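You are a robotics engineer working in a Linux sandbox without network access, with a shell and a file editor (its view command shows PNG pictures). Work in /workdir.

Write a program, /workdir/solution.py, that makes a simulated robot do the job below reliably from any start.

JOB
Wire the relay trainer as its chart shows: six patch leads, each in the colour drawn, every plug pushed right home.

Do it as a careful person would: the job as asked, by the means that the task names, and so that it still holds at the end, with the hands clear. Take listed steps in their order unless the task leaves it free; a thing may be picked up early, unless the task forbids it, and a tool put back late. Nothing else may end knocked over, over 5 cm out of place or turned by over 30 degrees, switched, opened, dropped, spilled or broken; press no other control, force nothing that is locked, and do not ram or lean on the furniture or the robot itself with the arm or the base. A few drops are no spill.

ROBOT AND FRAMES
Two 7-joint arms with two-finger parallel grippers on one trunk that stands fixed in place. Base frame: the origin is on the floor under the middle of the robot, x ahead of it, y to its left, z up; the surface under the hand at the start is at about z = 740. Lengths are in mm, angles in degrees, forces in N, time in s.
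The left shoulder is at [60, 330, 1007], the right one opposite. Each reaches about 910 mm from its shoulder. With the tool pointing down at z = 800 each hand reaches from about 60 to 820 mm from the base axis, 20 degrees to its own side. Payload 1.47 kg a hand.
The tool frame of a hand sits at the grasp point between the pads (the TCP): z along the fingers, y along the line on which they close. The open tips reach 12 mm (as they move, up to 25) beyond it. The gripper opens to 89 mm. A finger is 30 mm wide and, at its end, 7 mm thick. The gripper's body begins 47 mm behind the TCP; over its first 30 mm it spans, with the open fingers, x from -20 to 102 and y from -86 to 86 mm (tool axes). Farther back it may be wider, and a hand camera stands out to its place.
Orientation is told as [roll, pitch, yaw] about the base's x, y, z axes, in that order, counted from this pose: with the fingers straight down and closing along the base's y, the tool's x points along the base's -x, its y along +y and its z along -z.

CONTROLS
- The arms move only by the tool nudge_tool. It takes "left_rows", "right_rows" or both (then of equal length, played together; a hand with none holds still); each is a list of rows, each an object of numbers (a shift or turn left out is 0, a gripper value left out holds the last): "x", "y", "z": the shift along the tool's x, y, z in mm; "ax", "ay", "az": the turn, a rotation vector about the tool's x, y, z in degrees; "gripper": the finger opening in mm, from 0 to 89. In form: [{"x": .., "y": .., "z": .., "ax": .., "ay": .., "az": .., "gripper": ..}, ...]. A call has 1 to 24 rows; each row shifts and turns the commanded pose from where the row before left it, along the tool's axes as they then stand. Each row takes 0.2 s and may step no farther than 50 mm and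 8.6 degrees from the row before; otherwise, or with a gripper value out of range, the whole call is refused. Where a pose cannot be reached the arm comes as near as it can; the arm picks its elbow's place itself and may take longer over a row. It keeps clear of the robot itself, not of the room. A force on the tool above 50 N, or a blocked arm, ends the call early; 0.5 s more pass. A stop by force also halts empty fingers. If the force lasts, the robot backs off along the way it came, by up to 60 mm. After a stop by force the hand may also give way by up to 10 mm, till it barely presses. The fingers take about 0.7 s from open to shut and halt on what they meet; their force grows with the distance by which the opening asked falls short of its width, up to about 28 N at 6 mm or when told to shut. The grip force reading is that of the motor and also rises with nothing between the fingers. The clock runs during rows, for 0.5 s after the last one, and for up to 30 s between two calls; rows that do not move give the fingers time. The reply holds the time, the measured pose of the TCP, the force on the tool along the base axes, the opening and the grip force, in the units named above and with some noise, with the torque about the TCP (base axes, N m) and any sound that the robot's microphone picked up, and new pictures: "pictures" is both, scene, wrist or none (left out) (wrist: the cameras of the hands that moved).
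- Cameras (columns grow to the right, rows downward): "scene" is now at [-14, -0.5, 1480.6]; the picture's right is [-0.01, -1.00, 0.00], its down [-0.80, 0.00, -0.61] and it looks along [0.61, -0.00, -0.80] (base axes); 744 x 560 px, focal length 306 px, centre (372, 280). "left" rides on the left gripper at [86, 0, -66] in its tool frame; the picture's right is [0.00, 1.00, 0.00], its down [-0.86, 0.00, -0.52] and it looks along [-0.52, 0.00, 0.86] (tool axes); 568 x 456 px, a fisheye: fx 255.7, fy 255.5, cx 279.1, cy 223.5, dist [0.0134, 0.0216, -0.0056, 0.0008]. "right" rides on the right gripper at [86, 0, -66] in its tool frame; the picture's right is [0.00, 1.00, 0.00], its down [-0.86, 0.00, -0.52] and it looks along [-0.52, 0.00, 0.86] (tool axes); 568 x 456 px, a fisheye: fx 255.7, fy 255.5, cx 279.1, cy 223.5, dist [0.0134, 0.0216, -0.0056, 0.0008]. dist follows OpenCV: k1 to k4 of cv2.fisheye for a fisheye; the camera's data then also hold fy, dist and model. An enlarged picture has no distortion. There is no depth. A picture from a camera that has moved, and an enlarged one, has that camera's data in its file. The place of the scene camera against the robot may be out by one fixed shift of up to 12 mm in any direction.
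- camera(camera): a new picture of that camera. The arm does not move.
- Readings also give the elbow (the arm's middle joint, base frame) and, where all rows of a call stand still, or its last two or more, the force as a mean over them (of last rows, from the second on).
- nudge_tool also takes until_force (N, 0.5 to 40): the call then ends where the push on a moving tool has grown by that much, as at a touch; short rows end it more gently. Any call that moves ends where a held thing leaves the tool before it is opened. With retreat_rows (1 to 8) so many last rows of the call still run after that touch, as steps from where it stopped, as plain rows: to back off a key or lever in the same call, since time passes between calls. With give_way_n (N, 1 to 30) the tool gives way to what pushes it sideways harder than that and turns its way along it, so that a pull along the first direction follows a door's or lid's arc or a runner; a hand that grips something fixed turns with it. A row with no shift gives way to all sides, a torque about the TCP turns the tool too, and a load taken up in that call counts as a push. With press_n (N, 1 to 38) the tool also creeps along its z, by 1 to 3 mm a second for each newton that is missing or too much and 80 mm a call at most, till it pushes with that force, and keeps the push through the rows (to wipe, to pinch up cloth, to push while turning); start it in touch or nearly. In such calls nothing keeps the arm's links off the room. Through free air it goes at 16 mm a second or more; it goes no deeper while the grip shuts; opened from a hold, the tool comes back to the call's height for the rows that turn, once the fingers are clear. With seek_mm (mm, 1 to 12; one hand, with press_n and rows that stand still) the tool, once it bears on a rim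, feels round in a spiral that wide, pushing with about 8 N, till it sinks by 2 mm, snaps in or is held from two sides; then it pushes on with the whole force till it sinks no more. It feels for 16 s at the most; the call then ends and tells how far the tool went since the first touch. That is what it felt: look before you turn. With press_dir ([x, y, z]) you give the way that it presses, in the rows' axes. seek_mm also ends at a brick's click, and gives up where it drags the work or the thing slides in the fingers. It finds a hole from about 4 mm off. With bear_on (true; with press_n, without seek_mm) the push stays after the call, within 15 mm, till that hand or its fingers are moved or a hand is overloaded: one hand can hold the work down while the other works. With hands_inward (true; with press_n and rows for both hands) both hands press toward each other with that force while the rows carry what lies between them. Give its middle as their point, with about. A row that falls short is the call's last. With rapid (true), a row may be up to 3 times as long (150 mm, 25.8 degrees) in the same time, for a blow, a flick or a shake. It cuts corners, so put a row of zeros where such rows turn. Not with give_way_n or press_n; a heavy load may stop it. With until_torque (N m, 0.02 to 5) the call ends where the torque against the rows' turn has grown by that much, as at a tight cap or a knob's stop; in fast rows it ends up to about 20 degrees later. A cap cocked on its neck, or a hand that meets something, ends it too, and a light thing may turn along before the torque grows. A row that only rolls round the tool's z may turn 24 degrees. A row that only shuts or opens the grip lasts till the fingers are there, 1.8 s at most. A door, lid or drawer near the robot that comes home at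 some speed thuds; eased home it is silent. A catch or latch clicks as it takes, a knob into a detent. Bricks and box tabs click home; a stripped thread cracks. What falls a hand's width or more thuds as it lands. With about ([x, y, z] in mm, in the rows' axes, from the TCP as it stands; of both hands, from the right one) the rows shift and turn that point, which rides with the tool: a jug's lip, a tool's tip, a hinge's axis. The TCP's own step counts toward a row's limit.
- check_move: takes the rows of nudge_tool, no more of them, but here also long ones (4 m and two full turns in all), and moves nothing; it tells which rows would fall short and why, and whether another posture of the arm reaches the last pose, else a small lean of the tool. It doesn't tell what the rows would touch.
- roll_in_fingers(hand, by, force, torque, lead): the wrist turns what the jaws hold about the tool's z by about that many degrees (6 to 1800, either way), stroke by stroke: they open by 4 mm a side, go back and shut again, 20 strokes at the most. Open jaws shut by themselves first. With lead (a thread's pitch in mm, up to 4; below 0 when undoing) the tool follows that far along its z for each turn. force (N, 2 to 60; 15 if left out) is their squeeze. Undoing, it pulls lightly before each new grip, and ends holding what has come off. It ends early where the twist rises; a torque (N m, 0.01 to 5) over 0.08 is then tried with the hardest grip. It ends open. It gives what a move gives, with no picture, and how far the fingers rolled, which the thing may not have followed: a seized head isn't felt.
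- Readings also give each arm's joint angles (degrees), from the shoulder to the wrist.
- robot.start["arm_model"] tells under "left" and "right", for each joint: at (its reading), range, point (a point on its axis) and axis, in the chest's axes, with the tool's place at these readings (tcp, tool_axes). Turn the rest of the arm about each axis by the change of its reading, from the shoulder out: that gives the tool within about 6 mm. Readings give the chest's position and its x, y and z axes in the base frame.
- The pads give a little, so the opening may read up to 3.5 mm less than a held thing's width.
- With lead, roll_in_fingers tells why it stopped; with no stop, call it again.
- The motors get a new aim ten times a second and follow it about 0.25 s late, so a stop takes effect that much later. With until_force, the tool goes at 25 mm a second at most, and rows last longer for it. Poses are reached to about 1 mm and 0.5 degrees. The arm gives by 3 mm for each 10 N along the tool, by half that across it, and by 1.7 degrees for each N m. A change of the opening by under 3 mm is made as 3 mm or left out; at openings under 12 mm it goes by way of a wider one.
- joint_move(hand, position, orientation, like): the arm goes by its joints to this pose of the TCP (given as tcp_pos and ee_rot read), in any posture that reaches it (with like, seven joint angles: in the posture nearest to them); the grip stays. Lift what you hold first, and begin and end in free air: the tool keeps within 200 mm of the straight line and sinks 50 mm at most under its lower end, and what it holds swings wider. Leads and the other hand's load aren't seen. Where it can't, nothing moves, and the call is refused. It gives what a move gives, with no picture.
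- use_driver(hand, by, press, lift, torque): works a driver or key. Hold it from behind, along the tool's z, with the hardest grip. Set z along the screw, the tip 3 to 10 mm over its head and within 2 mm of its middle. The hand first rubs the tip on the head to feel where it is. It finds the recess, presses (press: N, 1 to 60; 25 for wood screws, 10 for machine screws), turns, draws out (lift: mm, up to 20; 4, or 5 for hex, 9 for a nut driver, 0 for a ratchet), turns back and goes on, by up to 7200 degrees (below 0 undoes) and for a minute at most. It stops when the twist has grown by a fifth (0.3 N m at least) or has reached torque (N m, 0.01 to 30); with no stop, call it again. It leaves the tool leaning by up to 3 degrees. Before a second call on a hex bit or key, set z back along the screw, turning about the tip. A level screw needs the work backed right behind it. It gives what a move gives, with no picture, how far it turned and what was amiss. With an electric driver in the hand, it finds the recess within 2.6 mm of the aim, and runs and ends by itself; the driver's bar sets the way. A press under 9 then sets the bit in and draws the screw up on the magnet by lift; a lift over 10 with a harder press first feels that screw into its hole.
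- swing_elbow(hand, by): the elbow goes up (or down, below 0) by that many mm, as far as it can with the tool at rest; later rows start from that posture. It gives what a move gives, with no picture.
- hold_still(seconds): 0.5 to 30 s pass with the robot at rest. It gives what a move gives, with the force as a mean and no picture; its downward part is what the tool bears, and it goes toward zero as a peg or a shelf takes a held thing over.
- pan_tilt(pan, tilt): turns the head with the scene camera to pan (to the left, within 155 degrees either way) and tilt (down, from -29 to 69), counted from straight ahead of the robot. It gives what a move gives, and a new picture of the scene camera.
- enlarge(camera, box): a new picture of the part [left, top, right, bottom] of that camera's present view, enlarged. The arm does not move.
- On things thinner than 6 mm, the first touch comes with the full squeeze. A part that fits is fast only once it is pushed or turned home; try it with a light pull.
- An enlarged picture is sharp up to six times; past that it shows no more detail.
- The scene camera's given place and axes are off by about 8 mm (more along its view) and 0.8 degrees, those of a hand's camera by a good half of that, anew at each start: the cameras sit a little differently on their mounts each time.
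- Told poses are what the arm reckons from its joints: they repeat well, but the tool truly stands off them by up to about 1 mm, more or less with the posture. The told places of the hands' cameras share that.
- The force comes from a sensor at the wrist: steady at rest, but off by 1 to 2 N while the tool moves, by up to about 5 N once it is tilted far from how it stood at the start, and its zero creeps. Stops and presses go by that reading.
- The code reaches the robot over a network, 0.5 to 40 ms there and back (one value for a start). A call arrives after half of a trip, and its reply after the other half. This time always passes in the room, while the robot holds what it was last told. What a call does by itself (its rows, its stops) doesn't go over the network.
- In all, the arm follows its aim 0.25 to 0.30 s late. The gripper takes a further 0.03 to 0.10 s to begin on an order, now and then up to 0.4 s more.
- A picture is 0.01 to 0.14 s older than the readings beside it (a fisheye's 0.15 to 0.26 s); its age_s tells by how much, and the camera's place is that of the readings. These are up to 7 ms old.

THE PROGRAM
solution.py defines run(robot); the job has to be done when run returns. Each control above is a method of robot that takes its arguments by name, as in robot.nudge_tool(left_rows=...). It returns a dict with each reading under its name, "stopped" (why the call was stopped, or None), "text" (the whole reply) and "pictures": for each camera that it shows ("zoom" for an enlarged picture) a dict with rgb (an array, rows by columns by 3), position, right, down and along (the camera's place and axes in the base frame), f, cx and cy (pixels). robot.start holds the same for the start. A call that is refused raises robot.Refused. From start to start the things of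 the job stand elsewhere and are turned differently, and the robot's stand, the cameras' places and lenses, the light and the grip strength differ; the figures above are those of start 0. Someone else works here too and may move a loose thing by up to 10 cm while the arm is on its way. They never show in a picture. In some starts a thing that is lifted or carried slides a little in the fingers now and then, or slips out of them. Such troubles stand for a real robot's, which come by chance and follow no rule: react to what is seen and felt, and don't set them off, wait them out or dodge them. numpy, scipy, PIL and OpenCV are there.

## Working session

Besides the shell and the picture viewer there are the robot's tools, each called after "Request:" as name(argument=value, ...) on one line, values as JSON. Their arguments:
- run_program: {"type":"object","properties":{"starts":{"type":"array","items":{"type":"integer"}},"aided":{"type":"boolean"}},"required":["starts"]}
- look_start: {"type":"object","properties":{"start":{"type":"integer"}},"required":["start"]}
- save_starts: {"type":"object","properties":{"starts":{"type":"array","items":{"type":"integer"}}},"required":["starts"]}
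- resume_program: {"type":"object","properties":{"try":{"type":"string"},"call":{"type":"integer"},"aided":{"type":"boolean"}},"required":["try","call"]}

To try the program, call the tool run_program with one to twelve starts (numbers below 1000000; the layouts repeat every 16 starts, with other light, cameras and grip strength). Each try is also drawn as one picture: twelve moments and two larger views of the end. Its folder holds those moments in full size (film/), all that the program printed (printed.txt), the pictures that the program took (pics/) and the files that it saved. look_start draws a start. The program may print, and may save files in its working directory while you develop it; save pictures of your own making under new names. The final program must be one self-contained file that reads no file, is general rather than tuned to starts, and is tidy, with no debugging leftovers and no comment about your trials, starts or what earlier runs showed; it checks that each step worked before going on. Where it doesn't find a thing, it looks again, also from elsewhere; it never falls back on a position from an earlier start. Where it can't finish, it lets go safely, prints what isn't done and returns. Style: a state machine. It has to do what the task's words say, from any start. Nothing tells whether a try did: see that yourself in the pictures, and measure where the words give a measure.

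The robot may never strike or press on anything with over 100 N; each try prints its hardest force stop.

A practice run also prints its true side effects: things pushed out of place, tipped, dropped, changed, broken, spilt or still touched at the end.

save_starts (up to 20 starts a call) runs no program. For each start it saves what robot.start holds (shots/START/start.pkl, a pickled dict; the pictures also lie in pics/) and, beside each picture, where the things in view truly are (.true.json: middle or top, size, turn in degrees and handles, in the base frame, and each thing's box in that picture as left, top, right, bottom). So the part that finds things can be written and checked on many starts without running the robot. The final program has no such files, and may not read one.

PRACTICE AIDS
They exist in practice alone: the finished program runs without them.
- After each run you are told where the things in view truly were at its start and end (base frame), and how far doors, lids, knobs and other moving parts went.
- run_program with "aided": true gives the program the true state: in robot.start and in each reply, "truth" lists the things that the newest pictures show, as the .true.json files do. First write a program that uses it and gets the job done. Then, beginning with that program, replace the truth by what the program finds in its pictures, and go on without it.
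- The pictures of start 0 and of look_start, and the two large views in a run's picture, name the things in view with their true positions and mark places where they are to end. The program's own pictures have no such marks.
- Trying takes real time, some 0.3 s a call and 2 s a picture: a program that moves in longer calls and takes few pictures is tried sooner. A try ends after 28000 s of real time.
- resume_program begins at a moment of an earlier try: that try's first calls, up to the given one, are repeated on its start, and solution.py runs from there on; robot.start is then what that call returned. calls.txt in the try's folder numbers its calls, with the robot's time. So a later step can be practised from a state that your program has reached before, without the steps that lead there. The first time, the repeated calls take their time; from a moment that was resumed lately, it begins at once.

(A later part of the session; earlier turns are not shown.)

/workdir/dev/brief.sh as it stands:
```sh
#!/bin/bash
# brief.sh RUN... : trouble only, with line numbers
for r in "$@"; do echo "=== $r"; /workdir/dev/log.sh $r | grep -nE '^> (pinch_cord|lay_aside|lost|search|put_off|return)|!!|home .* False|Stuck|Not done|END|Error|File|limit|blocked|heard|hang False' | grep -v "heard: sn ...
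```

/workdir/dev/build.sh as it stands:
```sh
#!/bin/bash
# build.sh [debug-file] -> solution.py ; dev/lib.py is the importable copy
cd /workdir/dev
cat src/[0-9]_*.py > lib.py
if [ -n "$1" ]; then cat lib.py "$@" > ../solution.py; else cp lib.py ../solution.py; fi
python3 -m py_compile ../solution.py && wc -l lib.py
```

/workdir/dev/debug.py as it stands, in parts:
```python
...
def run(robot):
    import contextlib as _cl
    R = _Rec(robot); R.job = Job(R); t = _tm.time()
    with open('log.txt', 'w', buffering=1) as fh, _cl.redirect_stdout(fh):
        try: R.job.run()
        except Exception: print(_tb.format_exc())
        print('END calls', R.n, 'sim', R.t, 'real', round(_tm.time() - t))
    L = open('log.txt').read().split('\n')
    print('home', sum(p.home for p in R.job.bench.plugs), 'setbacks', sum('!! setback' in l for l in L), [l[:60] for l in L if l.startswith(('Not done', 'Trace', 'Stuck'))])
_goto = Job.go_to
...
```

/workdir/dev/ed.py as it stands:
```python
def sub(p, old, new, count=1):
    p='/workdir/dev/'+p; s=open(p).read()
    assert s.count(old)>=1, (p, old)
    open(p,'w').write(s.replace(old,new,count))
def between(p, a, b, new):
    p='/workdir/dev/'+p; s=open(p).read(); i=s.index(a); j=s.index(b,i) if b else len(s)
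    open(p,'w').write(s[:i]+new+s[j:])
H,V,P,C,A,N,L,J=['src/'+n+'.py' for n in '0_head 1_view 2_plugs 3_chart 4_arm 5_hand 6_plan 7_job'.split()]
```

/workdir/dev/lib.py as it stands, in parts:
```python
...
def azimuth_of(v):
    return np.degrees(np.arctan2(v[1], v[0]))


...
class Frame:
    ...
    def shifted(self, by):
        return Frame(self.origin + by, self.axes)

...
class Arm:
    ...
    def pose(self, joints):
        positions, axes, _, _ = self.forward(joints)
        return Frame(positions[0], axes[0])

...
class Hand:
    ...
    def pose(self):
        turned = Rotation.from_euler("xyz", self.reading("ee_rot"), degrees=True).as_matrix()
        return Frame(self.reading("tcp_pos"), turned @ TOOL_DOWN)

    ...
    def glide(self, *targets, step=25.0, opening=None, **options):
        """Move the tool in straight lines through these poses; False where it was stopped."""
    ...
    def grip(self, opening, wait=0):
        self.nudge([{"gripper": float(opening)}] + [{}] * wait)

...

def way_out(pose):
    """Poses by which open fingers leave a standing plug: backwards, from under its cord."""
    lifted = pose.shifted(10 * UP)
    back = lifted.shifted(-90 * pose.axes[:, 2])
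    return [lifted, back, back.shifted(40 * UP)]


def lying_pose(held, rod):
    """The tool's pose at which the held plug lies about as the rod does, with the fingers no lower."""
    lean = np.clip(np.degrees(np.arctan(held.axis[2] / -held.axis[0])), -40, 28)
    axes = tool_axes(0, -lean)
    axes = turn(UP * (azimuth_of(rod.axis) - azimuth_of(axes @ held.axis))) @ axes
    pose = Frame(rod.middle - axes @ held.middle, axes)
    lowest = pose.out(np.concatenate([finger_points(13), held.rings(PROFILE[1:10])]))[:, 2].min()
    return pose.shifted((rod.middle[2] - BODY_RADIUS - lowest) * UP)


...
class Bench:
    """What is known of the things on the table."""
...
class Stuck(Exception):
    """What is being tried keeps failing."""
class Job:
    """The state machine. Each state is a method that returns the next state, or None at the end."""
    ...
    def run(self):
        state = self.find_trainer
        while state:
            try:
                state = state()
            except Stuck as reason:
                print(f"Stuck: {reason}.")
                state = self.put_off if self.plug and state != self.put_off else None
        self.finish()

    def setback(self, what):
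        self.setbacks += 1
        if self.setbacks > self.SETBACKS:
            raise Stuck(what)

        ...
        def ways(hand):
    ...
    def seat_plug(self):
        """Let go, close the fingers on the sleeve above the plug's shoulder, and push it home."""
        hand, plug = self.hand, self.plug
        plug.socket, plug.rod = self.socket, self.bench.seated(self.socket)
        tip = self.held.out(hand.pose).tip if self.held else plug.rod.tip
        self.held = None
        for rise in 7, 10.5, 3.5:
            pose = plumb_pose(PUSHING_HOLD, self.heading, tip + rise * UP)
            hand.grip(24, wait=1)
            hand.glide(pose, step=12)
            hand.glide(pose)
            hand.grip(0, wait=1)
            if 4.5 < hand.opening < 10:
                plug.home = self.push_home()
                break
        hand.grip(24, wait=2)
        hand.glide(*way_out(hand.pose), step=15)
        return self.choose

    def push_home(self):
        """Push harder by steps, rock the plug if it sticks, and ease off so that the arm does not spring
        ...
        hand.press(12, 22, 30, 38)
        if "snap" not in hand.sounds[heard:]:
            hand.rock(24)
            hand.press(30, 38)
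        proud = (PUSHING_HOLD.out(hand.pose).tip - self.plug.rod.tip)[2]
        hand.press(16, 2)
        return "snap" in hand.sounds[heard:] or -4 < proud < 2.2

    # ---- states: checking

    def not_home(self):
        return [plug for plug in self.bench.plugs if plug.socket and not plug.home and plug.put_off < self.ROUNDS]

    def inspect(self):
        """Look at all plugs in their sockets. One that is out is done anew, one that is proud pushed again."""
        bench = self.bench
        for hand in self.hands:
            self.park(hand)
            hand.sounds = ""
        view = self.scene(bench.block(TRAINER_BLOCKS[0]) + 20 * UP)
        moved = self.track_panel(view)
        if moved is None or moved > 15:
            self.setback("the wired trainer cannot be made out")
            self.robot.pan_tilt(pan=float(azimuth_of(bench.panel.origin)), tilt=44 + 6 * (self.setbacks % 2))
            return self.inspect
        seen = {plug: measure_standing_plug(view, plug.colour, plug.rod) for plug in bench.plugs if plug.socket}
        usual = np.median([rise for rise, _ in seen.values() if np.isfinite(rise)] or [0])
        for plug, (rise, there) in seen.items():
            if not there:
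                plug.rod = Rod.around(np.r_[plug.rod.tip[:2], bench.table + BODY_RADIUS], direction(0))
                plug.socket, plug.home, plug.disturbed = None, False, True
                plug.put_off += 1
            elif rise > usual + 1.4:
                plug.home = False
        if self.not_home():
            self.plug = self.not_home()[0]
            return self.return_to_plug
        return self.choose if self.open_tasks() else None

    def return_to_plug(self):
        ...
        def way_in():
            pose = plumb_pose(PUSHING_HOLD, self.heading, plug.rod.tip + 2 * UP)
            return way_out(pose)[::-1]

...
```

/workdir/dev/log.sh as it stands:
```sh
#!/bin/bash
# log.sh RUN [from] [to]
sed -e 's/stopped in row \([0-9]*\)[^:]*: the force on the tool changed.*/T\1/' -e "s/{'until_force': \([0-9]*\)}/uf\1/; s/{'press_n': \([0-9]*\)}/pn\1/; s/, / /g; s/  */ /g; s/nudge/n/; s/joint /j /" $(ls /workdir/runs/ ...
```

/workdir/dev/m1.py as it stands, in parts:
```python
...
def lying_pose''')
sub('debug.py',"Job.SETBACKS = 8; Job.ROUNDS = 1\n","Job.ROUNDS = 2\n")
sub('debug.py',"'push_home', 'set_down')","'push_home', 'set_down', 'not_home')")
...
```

View /workdir/v/m.png

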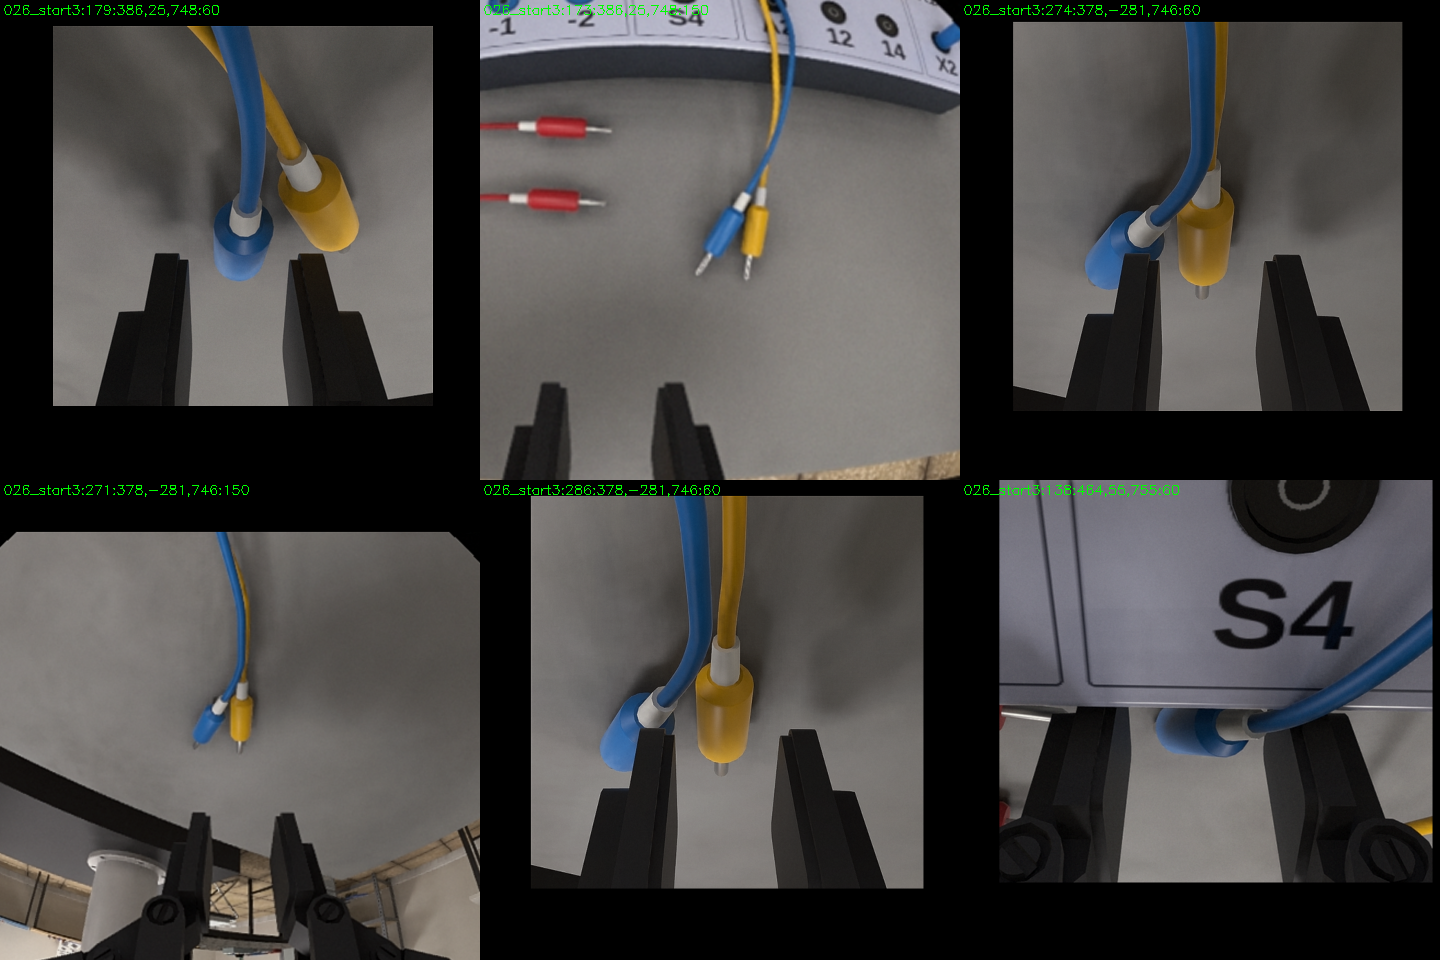

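```bash
cd /workdir; cp -r dev/src dev/src_026; cat dev/src/1_view.py
```

```text
# ---------------------------------------------------------------- pictures

class View:
    """A picture with its camera. `mount` holds the axes of what carries the camera, `error` the
    camera's true shift and turn against its told place, in these axes, and `gains` what takes out
    its colour cast."""

    def __init__(self, picture, mount, error, gains):
        self.picture, self.mount, self.gains = picture, mount, gains
        u, _, vt = np.linalg.svd(np.array([picture[k] for k in ("right", "down", "along")]).T)
        self.frame = Frame(np.array(picture["position"]) + mount @ error[:3],
                           turn(mount @ error[3:]) @ u @ vt)
        self.focal = np.array([picture["f"], picture.get("fy", picture["f"])])
        self.centre = np.array([picture["cx"], picture["cy"]])
        self.fisheye = picture["dist"] if picture.get("model") == "fisheye" else None

    @cached_property
    def rgb(self):
        return np.clip(self.picture["rgb"] * self.gains + 0.5, 0, 255).astype(np.uint8)

    def corrected(self, error):
        return View(self.picture, self.mount, error, self.gains)

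    def project(self, points):
        q = self.frame.into(points)
        if self.fisheye is None:
            return q[..., :2] / np.maximum(q[..., 2:], 1e-3) * self.focal + self.centre
        off_axis = np.hypot(q[..., 0], q[..., 1]) + 1e-9
        angle = np.arctan2(off_axis, q[..., 2])
        bent = angle * np.polyval([*self.fisheye[::-1], 1.0], np.minimum(angle, 1.4) ** 2)
        return q[..., :2] * (bent / off_axis)[..., None] * self.focal + self.centre

    def shows(self, points, border=2):
        pixels = self.project(points)
        inside = np.all((pixels >= border) & (pixels < np.array(self.rgb.shape[1::-1]) - border), -1)
        if self.fisheye is not None:
            inside &= distance(pixels, self.centre) < 1.08 * self.focal[0] - border
        return inside

    def pixels_per_mm(self, point):
        return self.focal[0] / distance(point, self.frame.origin)

    def sample(self, points, image=None):
        """The picture, or an image of its size, at a two-dimensional array of points."""
        pixels = np.clip(self.project(points), -1e4, 1e4).astype(np.float32)
        return cv2.remap(self.rgb if image is None else image, pixels[..., 0], pixels[..., 1],
                         cv2.INTER_LINEAR)

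    def box_round(self, points, least=45):
        """A box for enlarging, of the picture's proportions, that holds these points."""
        pixels = self.project(points).reshape(-1, 2)
        size = np.array(self.rgb.shape[1::-1])
        shape = size / size[0] if self.fisheye is None else np.ones(2)
        half = shape * max(least, np.max(np.ptp(pixels, axis=0) / 2 / shape))
        half = np.minimum(half, size / 2 - 1)
        middle = np.clip((pixels.min(0) + pixels.max(0)) / 2, half, size - half)
        return [int(v) for v in (*(middle - half), *(middle + half))]


def lightness(rgb):
    """High on white and grey, low on black and on any strong colour."""
    return rgb.min(-1).astype(np.float32)


def tint(rgb, colour):
    """How strongly each pixel has that colour: about 0 on grey and 0.7 on a lead."""
    r, g, b = np.moveaxis(rgb.astype(np.float32), -1, 0)
    if colour == "red":
        excess = r - np.maximum(g, b) - np.maximum(g - b, 0)
    elif colour == "yellow":
        excess = np.minimum(np.minimum(r, g) - b, 2.5 * g - 1.2 * r - b)
    else:
        excess = np.minimum(b - r, 2.5 * (b - g))
    return np.maximum(excess, 0) / (np.maximum(np.maximum(r, g), b) + 15)


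def lead_tint(rgb):
    """How strongly each pixel has the colour of any lead."""
    return np.max([tint(rgb, colour) for colour in COLOURS], axis=0)


def disc(diameter):
    size = max(1, int(round(diameter))) | 1
    return cv2.getStructuringElement(cv2.MORPH_ELLIPSE, (size, size))


def best_match(image, template):
    """Score of the template's best place, and its offset (row, column) from the image's middle."""
    scores = cv2.matchTemplate(image, template, cv2.TM_CCOEFF_NORMED)
    peak = np.array(np.unravel_index(np.argmax(scores), scores.shape))
    offset = peak - (np.array(scores.shape) - 1) / 2
    if np.any(peak == 0) or np.any(peak == np.array(scores.shape) - 1):
        return 0.0, offset
    top = scores[tuple(peak)]
    for axis, step in enumerate(np.eye(2, dtype=int)):
        before, after = scores[tuple(peak - step)], scores[tuple(peak + step)]
        offset[axis] += (before - after) / min(2 * (before + after - 2 * top), -1e-6)
    return float(top), offset


def span(half, step):
    return np.arange(-round(half / step), round(half / step) + 1) * step


# ---------------------------------------------------------------- the panel

def draw_collars(points, centres):
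    gap = np.min([distance(points, centre) for centre in centres], axis=0)
    return np.clip(gap - COLLAR_RADIUS + 0.5, 0, 1).astype(np.float32)


def find_socket_field(view, frames, reach):
    """Of these planes, the one on which the view best shows the pattern of the sockets, within
    `reach` (x, y) of its origin. Gives the score and the frame, shifted onto the pattern."""
    step, middle = 2.0, np.array([-40.0, 0.0, 0.0])
    template = draw_collars(grid(span(46, step), span(166, step)) + middle, SOCKETS.values())
    points = grid(span(46 + reach[0], step), span(166 + reach[1], step)) + middle
    light = cv2.GaussianBlur(np.log(lightness(view.rgb) + 30), (0, 0), 0.8)
    found = []
    for frame in frames:
        flat = view.sample(frame.out(points), light)
        flat = flat - cv2.morphologyEx(flat, cv2.MORPH_CLOSE, np.ones((15, 15)))
        score, offset = best_match(flat, template)
        found.append((score, Frame(frame.out([*offset * step, 0]), frame.axes)))
    return max(found, key=lambda item: item[0])


def find_collars(view, frame, leeway):
    """Where the view shows the sockets' collars, as points in the frame's plane. Those that match
    worse than the best by more than `leeway` are left out."""
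    step = 0.5
    template = draw_collars(grid(span(13, step), span(13, step)), [np.zeros(3)])
    window = grid(span(23, step), span(23, step))
    light = lightness(view.rgb)
    found = {}
    for name in SOCKETS:
        score, offset = best_match(view.sample(frame.out(window + SOCKETS[name]), light), template)
        point = frame.out(SOCKETS[name] + [*offset * step, 0])
        if view.shows(point, border=15):
            found[name] = (score, point)
    least = max([0.8] + [score for score, _ in found.values()]) - leeway
    return {name: point for name, (score, point) in found.items() if score > least}


def fit_panel(views, panel, error, move_panel):
    """Fit the error of the views' camera, and the panel's place with it, to the collars seen. Each view
    may be a little off on its own. Gives the error, the panel, and the views that fit well, each with
    the panel as it shows it."""
    sightings = []
    for view in views:
        view = view.corrected(error)
        _, seen = find_socket_field(
            view, [Frame(panel.origin, turn(UP * a) @ panel.axes) for a in (-3, 0, 3)], (40, 40))
        collars = find_collars(view, seen, leeway=0.08)
        if len(collars) >= 4:
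            sightings.append((view, [SOCKETS[name] for name in collars], view.project(list(collars.values()))))

    def unpack(x):
        frame = Frame(panel.origin + x[6:9], turn(UP * x[9]) @ panel.axes)
        return frame, [(view.corrected(x[:6]), frame.shifted(shift))
                       for (view, _, _), shift in zip(sightings, x[10:].reshape(-1, 3))]

    def misfits(x):
        return [(view.project(frame.out(places)) - pixels).ravel() / view.pixels_per_mm(panel.origin)
                for (view, frame), (_, places, pixels) in zip(unpack(x)[1], sightings)]

    weights = np.repeat([0.06, 1, 0.001 if move_panel else 100, 0.5], [3, 3, 4, 3 * len(sightings)])
    fit = least_squares(lambda x: np.concatenate([*misfits(x), x * weights]),
                        np.r_[error, np.zeros(len(weights) - 6)], loss="soft_l1", f_scale=0.3).x
    frame, pairs = unpack(fit)
    return fit[:6], frame, [pair for pair, misfit in zip(pairs, misfits(fit)) if np.median(np.abs(misfit)) < 0.8]


def colour_gains(sightings):
    """The gains under which these views, each given with its panel, show that in its true colour."""
    face = grid(span(100, 4), span(170, 4))
    pixels = np.concatenate([view.sample(panel.out(face), view.picture["rgb"])[view.shows(panel.out(face))]
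                             for view, panel in sightings]).astype(float)
    low, high = np.percentile(pixels.sum(1), [45, 75])
    gains = PANEL_COLOUR / np.median(pixels[(pixels.sum(1) >= low) & (pixels.sum(1) <= high)], axis=0)
    return gains / gains[1]


class PanelMap:
    """A flat picture of the bare panel, by which it is found again among plugs and cords."""
    STEP = 0.5
    MARKS = [place + [shift, 0, 0] for place in SOCKETS.values() for shift in (0, -21)] + [
        np.array([25.0, y, 0]) for y in (145, 108, 45, -55, -151)]

    def __init__(self, sightings):
        face = grid(span(110, self.STEP), span(180, self.STEP)) + PANEL_LEVEL * UP
        layers = [np.where(view.shows(panel.out(face)), lightness(view.sample(panel.out(face))), np.nan)
                  for view, panel in sightings]
        layers = np.array([layer / np.nanpercentile(layer, 70) for layer in layers])
        self.image = np.ma.median(np.ma.masked_invalid(layers), axis=0).filled(1).astype(np.float32)

    def locate(self, view, panel, reach):
        """The panel's frame as the view shows it, within `reach` of the given one, or None."""
        thin = 1 if reach < 20 else 2
        step = self.STEP * thin
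        light = lightness(view.rgb)
        window = grid(span(12 + reach, step), span(18 + reach, step)) + PANEL_LEVEL * UP
        known, seen = [], []
        for mark in self.MARKS:
            row, column = (mark[:2] + [110, 180]) / self.STEP
            patch = cv2.getRectSubPix(self.image, (73, 49), (column, row))[::thin, ::thin]
            score, offset = best_match(view.sample(panel.out(window + mark), light), patch)
            if score > 0.72:
                known.append(mark[:2])
                seen.append(mark[:2] + offset * step)
        if len(known) < 3:
            return None
        move, agree = cv2.estimateAffinePartial2D(np.array(known), np.array(seen),
                                                  ransacReprojThreshold=2.0 * thin)
        if move is None or agree.sum() < 2 + thin or abs(np.hypot(*move[:, 0]) - 1) > 0.03:
            return None
        known, seen = (np.array(points)[agree.ravel() > 0].mean(0) for points in (known, seen))
        axes = turn(UP * azimuth_of(move[:, 0]))
        return Frame(panel.out(np.r_[seen, 0] - axes @ np.r_[known, 0]), panel.axes @ axes)
```

```bash
cd /workdir/dev; python3 - <<'E'
from ed import *
between(L,'def way_out(pose):','def lying_pose','''def way_out(pose, drop):
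    """Poses by which open fingers leave a standing plug: down off its cord, back from under it, and up."""
    lowered = pose.shifted(-drop * UP)
    back = lowered.shifted(-90 * pose.axes[:, 2])
    return [lowered, back, back.shifted((50 + drop) * UP)]


''')
sub(J,'''        hand.grip(24, wait=2)
        hand.glide(*way_out(hand.pose), step=15)
        return self.choose

''','''        return self.withdraw

''')
sub(J,'''    # ---- states: checking
''','''    def withdraw(self):
        """Take the open fingers away. Where a cord catches on them, give way to it and try otherwise."""
        hand, start = self.hand, self.hand.pose
        for drop, opening, force in WAYS_OUT:
            lowered, back, above = way_out(start, drop)
            hand.grip(opening, wait=2)
            if hand.glide(lowered, back, step=15, until_force=force):
                if hand.glide(above, step=15, until_force=force):
                    return self.choose
                hand.glide(back)
            hand.glide(lowered, step=15, until_force=force)
        self.plug, hand.parked = None, True  # to move on would drag the trainer along
        raise Stuck(f"a cord holds the fingers of the {hand.side} hand")

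    # ---- states: checking
''')
sub(J,'''            return way_out(pose)[::-1]''','''            return way_out(pose, 8)[::-1]''')
sub(J,'''                hand.glide(*way_out(hand.pose), step=15)
                break''','''                hand.glide(*way_out(hand.pose, 0), step=15, until_force=8)
                break''')
sub(J,'''                print(f"Stuck: {reason}.")
                state = self.put_off if self.plug and state != self.put_off else None
''','''                state = self.put_off if self.plug and state != self.put_off else None
                print(f"{'Put off' if state else 'Not done'}: {reason}.")
''')
sub(J,'self.setback("the wired trainer cannot be made out")','self.setback("the wiring cannot be checked")')
sub(H,'''
UP = np''','''# How the fingers leave a seated plug: how far they are lowered, their opening, and the pull that stops them.
WAYS_OUT = [(8, 24, 5), (16, 24, 6), (8, 32, 8), (0, 17, 10), (16, 32, 12)]

UP = np''')
sub('debug.py',"('Not done', 'Trace', 'Stuck')","('Not done', 'Trace', 'Put off')")
sub('brief.sh','|Stuck|','|Put off|')
E
cat > x3.py <<'E'

_ot=Job.open_tasks
Job.open_tasks=lambda j:[t for t in _ot(j) if set(t[2])<={'X2','-2'}]
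_ho=Job.hover_over
def _hover(j,ways):
    if j.plug.colour=='blue' and j.plug.mate.socket:
        return _ho(j,lambda h: ways(h) if h.side=='left' else []) or _ho(j,ways)
    return _ho(j,ways)
Job.hover_over=_hover
_la=Bench.landings
Bench.landings=lambda b,h,p,s,hd,last:[(c+(50 if s=='-2' else 0)+(abs(azimuth_of(r.axis)%360-b.panel.yaw-130)/5 if s=='X2' else 0),r) for c,r in _la(b,h,p,s,hd,last)]
WAYS_OUT[:0]=[(8,24,2.5)]
Job.finish=lambda j:None
E
./build.sh debug.py x3.py; grep -n "way_out\|Stuck" lib.py
```

```text
2100 lib.py
1172:def way_out(pose, drop):
1419:class Stuck(Exception):
1452:            except Stuck as reason:
1460:            raise Stuck(what)
1488:            raise Stuck(f"a {self.plug.colour} cord is caught")
1515:        raise Stuck(f"the {hand.side} arm cannot get out of the way")
1603:        raise Stuck("the trainer and its chart are not to be seen")
1860:            raise Stuck(f"there is no room to take a {self.plug.colour} plug anew")
2021:            lowered, back, above = way_out(start, drop)
2029:        raise Stuck(f"a cord holds the fingers of the {hand.side} hand")
2069:            return way_out(pose, 8)[::-1]
2079:                hand.glide(*way_out(hand.pose, 0), step=15, until_force=8)
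2089:            except Stuck as reason:
```

Request:
run_program(starts=[7,72,74,64,65,66,67,68,69,70])

```text
start 7: the program ran to its end; ended at 227 s after 132 calls; force stops 0; side effects: none; picture: runs/027_start7/film.png
truly, at the start (base frame, mm): red patch lead middle [529.0, 407.0, 743.0]; red plug middle [503.0, 286.0, 746.0], turned 39.0 degrees; red plug middle [551.0, 286.0, 746.0], turned 34.0 degrees; red patch lead middle [675.0, -392.0, 743.0]; red plug middle [632.0, -275.0, 746.0], turned 22.0 degrees; red plug middle [672.0, -271.0, 746.0], turned 15.0 degrees; yellow patch lead middle [684.0, 398.0, 743.0]; yellow plug middle [643.0, 282.0, 746.0], turned 108.0 degrees; yellow plug middle [690.0, 275.0, 746.0], turned 152.0 degrees; yellow patch lead middle [757.0, -372.0, 743.0]; yellow plug middle [729.0, -254.0, 746.0], turned 178.0 degrees; yellow plug middle [776.0, -249.0, 746.0], turned 170.0 degrees; blue patch lead middle [767.0, 391.0, 743.0]; blue plug middle [785.0, 269.0, 746.0], turned 166.0 degrees; blue plug middle [830.0, 287.0, 746.0], turned 152.0 degrees; blue patch lead middle [528.0, -392.0, 743.0]
truly, at the end (base frame, mm): red patch lead middle [529.0, 407.0, 743.0]; red plug middle [503.0, 286.0, 746.0], turned 39.0 degrees; red plug middle [551.0, 286.0, 746.0], turned 34.0 degrees; red patch lead middle [675.0, -392.0, 743.0]; red plug middle [632.0, -275.0, 746.0], turned 22.0 degrees; red plug middle [672.0, -271.0, 746.0], turned 15.0 degrees; yellow patch lead middle [684.0, 398.0, 743.0]; yellow plug middle [643.0, 282.0, 746.0], turned 108.0 degrees; yellow plug middle [690.0, 275.0, 746.0], turned 152.0 degrees; yellow patch lead middle [757.0, -372.0, 743.0]; yellow plug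 middle [729.0, -254.0, 746.0], turned 178.0 degrees; yellow plug middle [776.0, -249.0, 746.0], turned 170.0 degrees; blue patch lead middle [767.0, 391.0, 743.0]; blue plug middle [785.0, 269.0, 746.0], turned 166.0 degrees; blue plug middle [830.0, 287.0, 746.0], turned 152.0 degrees; blue patch lead middle [593.0, -18.0, 844.0]
home 2 setbacks 0 []

start 72: the program ran to its end; ended at 229 s after 135 calls; force stops 0; side effects: none; picture: runs/027_start72/film.png
truly, at the start (base frame, mm): red patch lead middle [595.0, 397.0, 743.0]; red plug middle [516.0, 301.0, 746.0], turned -20.0 degrees; red plug middle [560.0, 279.0, 747.0], turned -171.0 degrees; red patch lead middle [672.0, -375.0, 743.0]; red plug middle [626.0, -260.0, 746.0], turned 159.0 degrees; red plug middle [673.0, -251.0, 746.0], turned 29.0 degrees; yellow patch lead middle [630.0, 387.0, 743.0]; yellow plug middle [603.0, 271.0, 746.0], turned 6.0 degrees; yellow plug middle [654.0, 262.0, 746.0], turned 2.0 degrees; yellow patch lead middle [751.0, -401.0, 743.0]; yellow plug middle [740.0, -278.0, 746.0], turned 153.0 degrees; yellow plug middle [787.0, -283.0, 746.0], turned 21.0 degrees; blue patch lead middle [744.0, 406.0, 743.0]; blue plug middle [727.0, 284.0, 746.0], turned 31.0 degrees; blue plug middle [774.0, 287.0, 746.0], turned 118.0 degrees; blue patch lead middle [545.0, -354.0, 743.0]
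truly, at the end (base frame, mm): red patch lead middle [595.0, 397.0, 743.0]; red plug middle [516.0, 301.0, 746.0], turned -20.0 degrees; red plug middle [560.0, 279.0, 747.0], turned -171.0 degrees; red patch lead middle [672.0, -375.0, 743.0]; red plug middle [626.0, -260.0, 746.0], turned 159.0 degrees; red plug middle [673.0, -251.0, 746.0], turned 29.0 degrees; yellow patch lead middle [630.0, 387.0, 743.0]; yellow plug middle [603.0, 271.0, 746.0], turned 6.0 degrees; yellow plug middle [654.0, 262.0, 746.0], turned 2.0 degrees; yellow patch lead middle [751.0, -401.0, 743.0]; yellow plug middle [740.0, -278.0, 746.0], turned 153.0 degrees; yellow plug middle [787.0, -283.0, 746.0], turned 21.0 degrees; blue patch lead middle [744.0, 406.0, 743.0]; blue plug middle [727.0, 284.0, 746.0], turned 31.0 degrees; blue plug middle [774.0, 287.0, 746.0], turned 118.0 degrees; blue patch lead middle [588.0, -11.0, 835.0]
home 2 setbacks 0 []

start 74: the program ran to its end; ended at 227 s after 130 calls; force stops 0; side effects: none; picture: runs/027_start74/film.png
truly, at the start (base frame, mm): red patch lead middle [428.0, 263.0, 743.0]; red plug middle [413.0, 141.0, 746.0], turned 44.0 degrees; red plug middle [461.0, 144.0, 746.0], turned 39.0 degrees; red patch lead middle [652.0, -411.0, 743.0]; red plug middle [627.0, -290.0, 746.0], turned 145.0 degrees; red plug middle [675.0, -290.0, 746.0], turned 23.0 degrees; yellow patch lead middle [705.0, 318.0, 743.0]; yellow plug middle [631.0, 219.0, 746.0], turned 118.0 degrees; yellow plug middle [675.0, 199.0, 746.0], turned 74.0 degrees; yellow patch lead middle [787.0, -397.0, 743.0]; yellow plug middle [727.0, -290.0, 746.0], turned -177.0 degrees; yellow plug middle [773.0, -275.0, 746.0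], turned 45.0 degrees; blue patch lead middle [804.0, 311.0, 743.0]; blue plug middle [766.0, 194.0, 746.0], turned 21.0 degrees; blue plug middle [814.0, 188.0, 746.0], turned 108.0 degrees; blue patch lead middle [472.0, -402.0, 743.0]
truly, at the end (base frame, mm): red patch lead middle [428.0, 263.0, 743.0]; red plug middle [413.0, 141.0, 746.0], turned 44.0 degrees; red plug middle [461.0, 144.0, 746.0], turned 39.0 degrees; red patch lead middle [652.0, -411.0, 743.0]; red plug middle [627.0, -290.0, 746.0], turned 145.0 degrees; red plug middle [675.0, -290.0, 746.0], turned 23.0 degrees; yellow patch lead middle [705.0, 318.0, 743.0]; yellow plug middle [631.0, 219.0, 746.0], turned 118.0 degrees; yellow plug middle [675.0, 199.0, 746.0], turned 74.0 degrees; yellow patch lead middle [787.0, -397.0, 743.0]; yellow plug middle [727.0, -290.0, 746.0], turned -177.0 degrees; yellow plug middle [773.0, -275.0, 746.0], turned 45.0 degrees; blue patch lead middle [804.0, 311.0, 743.0]; blue plug middle [766.0, 194.0, 746.0], turned 21.0 degrees; blue plug middle [814.0, 188.0, 746.0], turned 108.0 degrees; blue patch lead middle [598.0, -76.0, 838.0]
home 2 setbacks 0 []

start 64: the program ran to its end; ended at 217 s after 131 calls; force stops 0; side effects: none; picture: runs/027_start64/film.png
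truly, at the start (base frame, mm): red patch lead middle [422.0, 284.0, 743.0]; red plug middle [436.0, 162.0, 746.0], turned 57.0 degrees; red plug middle [482.0, 176.0, 746.0], turned 52.0 degrees; red patch lead middle [643.0, -383.0, 743.0]; red plug middle [640.0, -260.0, 746.0], turned 134.0 degrees; red plug middle [688.0, -268.0, 746.0], turned 12.0 degrees; yellow patch lead middle [629.0, 383.0, 743.0]; yellow plug middle [599.0, 263.0, 746.0], turned 140.0 degrees; yellow plug middle [647.0, 261.0, 746.0], turned 96.0 degrees; yellow patch lead middle [791.0, -301.0, 743.0]; yellow plug middle [811.0, -180.0, 746.0], turned 144.0 degrees; yellow plug middle [856.0, -197.0, 746.0], turned 7.0 degrees; blue patch lead middle [754.0, 401.0, 743.0]; blue plug middle [722.0, 282.0, 746.0], turned 25.0 degrees; blue plug middle [770.0, 279.0, 746.0], turned 111.0 degrees; blue patch lead middle [471.0, -330.0, 743.0]
truly, at the end (base frame, mm): red patch lead middle [422.0, 284.0, 743.0]; red plug middle [436.0, 162.0, 746.0], turned 57.0 degrees; red plug middle [482.0, 176.0, 746.0], turned 52.0 degrees; red patch lead middle [643.0, -383.0, 743.0]; red plug middle [640.0, -260.0, 746.0], turned 134.0 degrees; red plug middle [688.0, -268.0, 746.0], turned 12.0 degrees; yellow patch lead middle [629.0, 383.0, 743.0]; yellow plug middle [599.0, 263.0, 746.0], turned 140.0 degrees; yellow plug middle [647.0, 261.0, 746.0], turned 96.0 degrees; yellow patch lead middle [791.0, -301.0, 743.0]; yellow plug middle [811.0, -180.0, 746.0], turned 144.0 degrees; yellow plug middle [856.0, -197.0, 746.0], turned 7.0 degrees; blue patch lead middle [754.0, 401.0, 743.0]; blue plug middle [722.0, 282.0, 746.0], turned 25.0 degrees; blue plug middle [770.0, 279.0, 746.0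], turned 111.0 degrees; blue patch lead middle [621.0, 0.0, 841.0]
home 2 setbacks 0 []

start 65: the program ran to its end; ended at 228 s after 132 calls; force stops 0; side effects: none; picture: runs/027_start65/film.png
truly, at the start (base frame, mm): red patch lead middle [517.0, 288.0, 743.0]; red plug middle [528.0, 165.0, 746.0], turned 56.0 degrees; red plug middle [574.0, 179.0, 746.0], turned 51.0 degrees; red patch lead middle [640.0, -442.0, 743.0]; red plug middle [614.0, -321.0, 746.0], turned 146.0 degrees; red plug middle [662.0, -320.0, 746.0], turned 24.0 degrees; yellow patch lead middle [679.0, 283.0, 743.0]; yellow plug middle [622.0, 174.0, 746.0], turned 126.0 degrees; yellow plug middle [668.0, 160.0, 746.0], turned 82.0 degrees; yellow patch lead middle [788.0, -456.0, 743.0]; yellow plug middle [717.0, -356.0, 746.0], turned -171.0 degrees; yellow plug middle [761.0, -336.0, 746.0], turned 52.0 degrees; blue patch lead middle [800.0, 277.0, 743.0]; blue plug middle [726.0, 179.0, 746.0], turned 2.0 degrees; blue plug middle [769.0, 158.0, 746.0], turned 89.0 degrees; blue patch lead middle [469.0, -451.0, 743.0]
truly, at the end (base frame, mm): red patch lead middle [517.0, 288.0, 743.0]; red plug middle [528.0, 165.0, 746.0], turned 56.0 degrees; red plug middle [574.0, 179.0, 746.0], turned 51.0 degrees; red patch lead middle [640.0, -442.0, 743.0]; red plug middle [614.0, -321.0, 746.0], turned 146.0 degrees; red plug middle [662.0, -320.0, 746.0], turned 24.0 degrees; yellow patch lead middle [679.0, 283.0, 743.0]; yellow plug middle [622.0, 174.0, 746.0], turned 126.0 degrees; yellow plug middle [668.0, 160.0, 746.0], turned 82.0 degrees; yellow patch lead middle [788.0, -456.0, 743.0]; yellow plug middle [717.0, -356.0, 746.0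], turned -171.0 degrees; yellow plug middle [761.0, -336.0, 746.0], turned 52.0 degrees; blue patch lead middle [800.0, 277.0, 743.0]; blue plug middle [726.0, 179.0, 746.0], turned 2.0 degrees; blue plug middle [769.0, 158.0, 746.0], turned 89.0 degrees; blue patch lead middle [573.0, -101.0, 846.0]
home 2 setbacks 0 []

start 66: the program ran to its end; ended at 220 s after 130 calls; force stops 0; side effects: none; picture: runs/027_start66/film.png
truly, at the start (base frame, mm): red patch lead middle [455.0, 220.0, 743.0]; red plug middle [450.0, 97.0, 746.0], turned 48.0 degrees; red plug middle [498.0, 105.0, 746.0], turned 44.0 degrees; red patch lead middle [635.0, -444.0, 743.0]; red plug middle [630.0, -321.0, 746.0], turned 139.0 degrees; red plug middle [678.0, -328.0, 746.0], turned 10.0 degrees; yellow patch lead middle [654.0, 303.0, 744.0]; yellow plug middle [612.0, 185.0, 746.0], turned 172.0 degrees; yellow plug middle [661.0, 181.0, 746.0], turned -4.0 degrees; yellow patch lead middle [708.0, -462.0, 743.0]; yellow plug middle [718.0, -339.0, 746.0], turned 143.0 degrees; yellow plug middle [764.0, -352.0, 746.0], turned 12.0 degrees; blue patch lead middle [723.0, 322.0, 744.0]; blue plug middle [707.0, 200.0, 746.0], turned 177.0 degrees; blue plug middle [756.0, 203.0, 746.0], turned 5.0 degrees; blue patch lead middle [502.0, -475.0, 743.0]
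truly, at the end (base frame, mm): red patch lead middle [455.0, 220.0, 743.0]; red plug middle [450.0, 97.0, 746.0], turned 48.0 degrees; red plug middle [498.0, 105.0, 746.0], turned 44.0 degrees; red patch lead middle [635.0, -444.0, 743.0]; red plug middle [630.0, -321.0, 746.0], turned 139.0 degrees; red plug middle [678.0, -328.0, 746.0], turned 10.0 degrees; yellow patch lead middle [654.0, 303.0, 744.0]; yellow plug middle [612.0, 185.0, 746.0], turned 172.0 degrees; yellow plug middle [661.0, 181.0, 746.0], turned -4.0 degrees; yellow patch lead middle [708.0, -462.0, 743.0]; yellow plug middle [718.0, -339.0, 746.0], turned 143.0 degrees; yellow plug middle [764.0, -352.0, 746.0], turned 12.0 degrees; blue patch lead middle [723.0, 322.0, 744.0]; blue plug middle [707.0, 200.0, 746.0], turned 177.0 degrees; blue plug middle [756.0, 203.0, 746.0], turned 5.0 degrees; blue patch lead middle [636.0, -112.0, 846.0]
home 2 setbacks 0 []

start 67: the program ran to its end; ended at 227 s after 134 calls; force stops 0; side effects: none; picture: runs/027_start67/film.png
truly, at the start (base frame, mm): red patch lead middle [445.0, 242.0, 743.0]; red plug middle [410.0, 123.0, 746.0], turned 34.0 degrees; red plug middle [458.0, 119.0, 746.0], turned 30.0 degrees; red patch lead middle [679.0, -369.0, 743.0]; red plug middle [623.0, -259.0, 746.0], turned 46.0 degrees; red plug middle [669.0, -247.0, 746.0], turned 45.0 degrees; yellow patch lead middle [684.0, 385.0, 743.0]; yellow plug middle [643.0, 269.0, 746.0], turned 134.0 degrees; yellow plug middle [690.0, 262.0, 746.0], turned 91.0 degrees; yellow patch lead middle [743.0, -361.0, 744.0]; yellow plug middle [735.0, -253.0, 747.0], turned 166.0 degrees; yellow plug middle [776.0, -231.0, 747.0],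 turned 167.0 degrees; blue patch lead middle [787.0, 403.0, 743.0]; blue plug middle [771.0, 281.0, 746.0], turned 31.0 degrees; blue plug middle [819.0, 283.0, 746.0], turned 118.0 degrees; blue patch lead middle [562.0, -335.0, 743.0]
truly, at the end (base frame, mm): red patch lead middle [445.0, 242.0, 743.0]; red plug middle [410.0, 123.0, 746.0], turned 34.0 degrees; red plug middle [458.0, 119.0, 746.0], turned 30.0 degrees; red patch lead middle [679.0, -369.0, 743.0]; red plug middle [623.0, -259.0, 746.0], turned 46.0 degrees; red plug middle [669.0, -247.0, 746.0], turned 45.0 degrees; yellow patch lead middle [684.0, 385.0, 743.0]; yellow plug middle [643.0, 269.0, 746.0], turned 134.0 degrees; yellow plug middle [690.0, 262.0, 746.0], turned 91.0 degrees; yellow patch lead middle [743.0, -361.0, 744.0]; yellow plug middle [735.0, -253.0, 747.0], turned 166.0 degrees; yellow plug middle [776.0, -231.0, 747.0], turned 167.0 degrees; blue patch lead middle [787.0, 403.0, 743.0]; blue plug middle [771.0, 281.0, 746.0], turned 31.0 degrees; blue plug middle [819.0, 283.0, 746.0], turned 118.0 degrees; blue patch lead middle [594.0, -19.0, 846.0]
home 2 setbacks 1 []

start 68: the program ran to its end; ended at 230 s after 131 calls; force stops 0; side effects: none; picture: runs/027_start68/film.png
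truly, at the start (base frame, mm): red patch lead middle [423.0, 270.0, 743.0]; red plug middle [479.0, 160.0, 746.0], turned 78.0 degrees; red plug middle [516.0, 190.0, 746.0], turned 73.0 degrees; red patch lead middle [650.0, -464.0, 743.0]; red plug middle [626.0, -343.0, 746.0], turned 144.0 degrees; red plug middle [674.0, -343.0, 746.0], turned 23.0 degrees; yellow patch lead middle [639.0, 285.0, 743.0]; yellow plug middle [644.0, 158.0, 746.0], turned -178.0 degrees; yellow plug middle [687.0, 176.0, 746.0], turned -176.0 degrees; yellow patch lead middle [744.0, -459.0, 743.0]; yellow plug middle [716.0, -339.0, 746.0], turned 167.0 degrees; yellow plug middle [764.0, -337.0, 746.0], turned 30.0 degrees; blue patch lead middle [706.0, 309.0, 743.0]; blue plug middle [733.0, 190.0, 746.0], turned 27.0 degrees; blue plug middle [776.0, 207.0, 746.0], turned 69.0 degrees; blue patch lead middle [479.0, -445.0, 743.0]
truly, at the end (base frame, mm): red patch lead middle [423.0, 270.0, 743.0]; red plug middle [479.0, 160.0, 746.0], turned 78.0 degrees; red plug middle [516.0, 190.0, 746.0], turned 73.0 degrees; red patch lead middle [650.0, -464.0, 743.0]; red plug middle [626.0, -343.0, 746.0], turned 144.0 degrees; red plug middle [674.0, -343.0, 746.0], turned 23.0 degrees; yellow patch lead middle [639.0, 285.0, 743.0]; yellow plug middle [644.0, 158.0, 746.0], turned -178.0 degrees; yellow plug middle [687.0, 176.0, 746.0], turned -176.0 degrees; yellow patch lead middle [744.0, -459.0, 743.0]; yellow plug middle [716.0, -339.0, 746.0], turned 167.0 degrees; yellow plug middle [764.0, -337.0, 746.0], turned 30.0 degrees; blue patch lead middle [706.0, 309.0, 743.0]; blue plug middle [733.0, 190.0, 746.0], turned 27.0 degrees; blue plug middle [776.0, 207.0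, 746.0], turned 69.0 degrees; blue patch lead middle [632.0, -119.0, 846.0]
home 2 setbacks 0 []

start 69: the program ran to its end; ended at 222 s after 131 calls; force stops 0; side effects: none; picture: runs/027_start69/film.png
truly, at the start (base frame, mm): red patch lead middle [568.0, 240.0, 743.0]; red plug middle [578.0, 117.0, 746.0], turned 55.0 degrees; red plug middle [624.0, 130.0, 746.0], turned 50.0 degrees; red patch lead middle [740.0, -523.0, 743.0]; red plug middle [678.0, -417.0, 746.0], turned 20.0 degrees; red plug middle [723.0, -400.0, 746.0], turned 17.0 degrees; yellow patch lead middle [679.0, 261.0, 743.0]; yellow plug middle [665.0, 138.0, 746.0], turned 147.0 degrees; yellow plug middle [713.0, 142.0, 746.0], turned 103.0 degrees; yellow patch lead middle [786.0, -519.0, 744.0]; yellow plug middle [827.0, -402.0, 746.0], turned 150.0 degrees; yellow plug middle [867.0, -428.0, 746.0], turned 150.0 degrees; blue patch lead middle [806.0, 238.0, 743.0]; blue plug middle [773.0, 120.0, 746.0], turned 24.0 degrees; blue plug middle [820.0, 116.0, 746.0], turned 110.0 degrees; blue patch lead middle [602.0, -546.0, 743.0]
truly, at the end (base frame, mm): red patch lead middle [568.0, 240.0, 743.0]; red plug middle [578.0, 117.0, 746.0], turned 55.0 degrees; red plug middle [624.0, 130.0, 746.0], turned 50.0 degrees; red patch lead middle [740.0, -523.0, 743.0]; red plug middle [678.0, -417.0, 746.0], turned 20.0 degrees; red plug middle [723.0, -400.0, 746.0], turned 17.0 degrees; yellow patch lead middle [679.0, 261.0, 743.0]; yellow plug middle [665.0, 138.0, 746.0], turned 147.0 degrees; yellow plug middle [713.0, 142.0, 746.0], turned 103.0 degrees; yellow patch lead middle [786.0, -519.0, 744.0]; yellow plug middle [827.0,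 -402.0, 746.0], turned 150.0 degrees; yellow plug middle [867.0, -428.0, 746.0], turned 150.0 degrees; blue patch lead middle [806.0, 238.0, 743.0]; blue plug middle [773.0, 120.0, 746.0], turned 24.0 degrees; blue plug middle [820.0, 116.0, 746.0], turned 110.0 degrees; blue patch lead middle [655.0, -167.0, 844.0]
home 2 setbacks 1 []

start 70: the program ran to its end; ended at 215 s after 130 calls; force stops 0; side effects: none; picture: runs/027_start70/film.png
truly, at the start (base frame, mm): red patch lead middle [517.0, 256.0, 743.0]; red plug middle [517.0, 132.0, 746.0], turned 50.0 degrees; red plug middle [564.0, 141.0, 746.0], turned 46.0 degrees; red patch lead middle [638.0, -542.0, 743.0]; red plug middle [642.0, -419.0, 746.0], turned 131.0 degrees; red plug middle [689.0, -430.0, 746.0], turned 10.0 degrees; yellow patch lead middle [617.0, 275.0, 743.0]; yellow plug middle [606.0, 150.0, 746.0], turned 164.0 degrees; yellow plug middle [654.0, 157.0, 746.0], turned 21.0 degrees; yellow patch lead middle [761.0, -524.0, 743.0]; yellow plug middle [731.0, -405.0, 746.0], turned 168.0 degrees; yellow plug middle [778.0, -402.0, 746.0], turned 31.0 degrees; blue patch lead middle [705.0, 235.0, 743.0]; blue plug middle [737.0, 115.0, 746.0], turned 31.0 degrees; blue plug middle [778.0, 139.0, 746.0], turned 99.0 degrees; blue patch lead middle [518.0, -490.0, 743.0]
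truly, at the end (base frame, mm): red patch lead middle [517.0, 256.0, 743.0]; red plug middle [517.0, 132.0, 746.0], turned 50.0 degrees; red plug middle [564.0, 141.0, 746.0], turned 46.0 degrees; red patch lead middle [638.0, -542.0, 743.0]; red plug middle [642.0, -419.0, 746.0], turned 131.0 degrees; red plug middle [689.0, -430.0, 746.0], turned 10.0 degrees; yellow patch lead middle [617.0, 275.0, 743.0]; yellow plug middle [606.0, 150.0, 746.0], turned 164.0 degrees; yellow plug middle [654.0, 157.0, 746.0], turned 21.0 degrees; yellow patch lead middle [761.0, -524.0, 743.0]; yellow plug middle [731.0, -405.0, 746.0], turned 168.0 degrees; yellow plug middle [778.0, -402.0, 746.0], turned 31.0 degrees; blue patch lead middle [705.0, 235.0, 743.0]; blue plug middle [737.0, 115.0, 746.0], turned 31.0 degrees; blue plug middle [778.0, 139.0, 746.0], turned 99.0 degrees; blue patch lead middle [651.0, -163.0, 839.0]
home 2 setbacks 1 []
```

```bash
cd /workdir; for s in 7 72 74 64 65 66 67 68 69 70; do echo "== $s"; dev/log.sh 027_start$s | awk '/^> withdraw/{f=1} /^> (choose|inspect)/{f=0} f' | tail -n 4 | grep -v '^>' ; dev/log.sh 027_start$s | grep -A2 '^> seat_plug' | tail -n 1; done; dev/brief.sh 027_start{67,69,70}
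```

```text
== 7
 #126 n l t214 [503.5 97.2 834.6] F[0.4 0.0 0.4] w24.1 
 #127 n l t218 [417.2 79.6 852.5] F[0.5 -0.1 0.5] w24.1 {'until_force': 2.5} 
 #128 n l t221 [418.5 79.5 909.3] F[0.9 -0.1 0.1] w24.1 {'until_force': 2.5} 
 #117 n l t199 [503.9 98.2 839.4] F[0.8 0.0 0.5] w23.8 
== 72
 #129 n l t216 [526.4 122.1 833.4] F[0.0 -0.3 0.5] w24.0 
 #130 n l t221 [439.8 121.8 849.9] F[0.0 -0.5 0.1] w24.0 {'until_force': 2.5} 
 #131 n l t224 [439.7 122.7 908.3] F[-0.1 -0.4 0.1] w24.0 {'until_force': 2.5} 
 #120 n l t203 [527.6 119.9 843.7] F[-0.2 -0.3 0.3] w23.6 
== 74
 #124 n l t216 [546.2 61.1 833.0] F[-0.1 -0.1 -0.3] w24.0 
 #125 n l t220 [459.3 66.2 850.3] F[0.0 0.1 -0.5] w24.0 {'until_force': 2.5} 
 #126 n l t223 [459.1 66.0 907.3] F[-0.1 0.0 -0.5] w24.0 {'until_force': 2.5} 
 #115 n l t202 [545.3 61.8 842.7] F[0.0 0.0 -0.2] w23.7 
== 64
 #125 n l t204 [552.6 131.0 833.7] F[-2.2 -1.6 -0.8] w24.0 
 #126 n l t208 [464.1 128.5 846.6] F[-1.4 -1.9 -1.0] w24.0 {'until_force': 2.5} 
 #127 n l t211 [464.1 128.4 905.0] F[-1.8 -2.1 -1.0] w24.0 {'until_force': 2.5} 
 #116 n l t190 [555.0 130.9 841.6] F[-1.4 -1.9 -0.5] w23.6 
== 65
 #126 n l t216 [504.5 29.7 832.3] F[4.0 0.5 -1.8] w24.0 
 #127 n l t220 [417.9 27.9 847.5] F[4.2 0.4 -2.1] w24.0 {'until_force': 2.5} 
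 #128 n l t223 [417.8 27.6 905.7] F[3.7 0.4 -2.1] w24.0 {'until_force': 2.5} 
 #117 n l t202 [506.8 29.0 844.1] F[4.1 0.2 -2.2] w23.6 
== 66
 #124 n l t208 [576.2 23.1 833.9] F[-0.5 0.5 0.5] w24.0 
 #125 n l t212 [490.6 28.2 848.6] F[-0.1 0.2 0.3] w24.0 {'until_force': 2.5} 
 #126 n l t215 [488.9 28.3 907.9] F[-0.1 0.4 0.3] w24.0 {'until_force': 2.5} 
 #115 n l t194 [578.2 24.1 845.9] F[-0.1 0.3 0.2] w23.6 
== 67
 #128 n l t215 [521.4 108.7 833.7] F[5.8 0.9 -4.3] w24.0 
 #129 n l t220 [433.2 105.2 841.6] F[5.9 1.0 -4.6] w24.0 {'until_force': 2.5} 
 #130 n l t223 [433.2 103.9 902.3] F[5.8 0.8 -4.7] w24.0 {'until_force': 2.5} 
 #119 n l t200 [521.9 109.9 841.0] F[5.1 0.9 -4.1] w23.5 
== 68
 #125 n l t216 [545.8 -0.5 834.3] F[0.1 0.0 0.1] w23.9 
 #126 n l t221 [460.9 -16.3 850.8] F[0.2 0.4 0.2] w23.9 {'until_force': 2.5} 
 #127 n l t224 [460.3 -15.9 908.4] F[-0.1 0.1 0.2] w23.9 {'until_force': 2.5} 
 #116 n l t202 [546.8 -1.2 845.1] F[-0.4 0.1 0.4] w23.6 
== 69
 #125 n l t209 [574.8 -43.9 833.4] F[-0.7 1.5 0.3] w24.0 
 #126 n l t213 [487.7 -56.2 849.1] F[-0.6 1.6 0.4] w24.0 {'until_force': 2.5} 
 #127 n l t216 [488.1 -55.7 905.4] F[-0.4 1.3 -0.4] w24.0 {'until_force': 2.5} 
 #116 n l t194 [576.2 -43.9 841.0] F[-0.8 1.4 0.2] w23.6 
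== 70
 #124 n l t202 [590.0 -31.7 834.6] F[0.8 -2.3 -3.8] w24.1 
 #125 n l t206 [500.6 -28.5 842.5] F[0.9 -2.0 -3.8] w24.1 {'until_force': 2.5} 
 #126 n l t210 [502.1 -28.9 904.8] F[0.8 -1.8 -3.9] w24.1 {'until_force': 2.5} 
 #115 n l t188 [591.1 -32.9 840.6] F[0.9 -1.6 -3.8] w23.8 
=== 027_start67
82: !! setback 0 a blue plug does not lie still
128:END calls 134 sim 227.1 real 323
=== 027_start69
80: !! setback 0 a blue plug does not lie still
127:END calls 131 sim 221.7 real 311
=== 027_start70
79: !! setback 0 a blue plug does not lie still
125:END calls 130 sim 214.8 real 293
```

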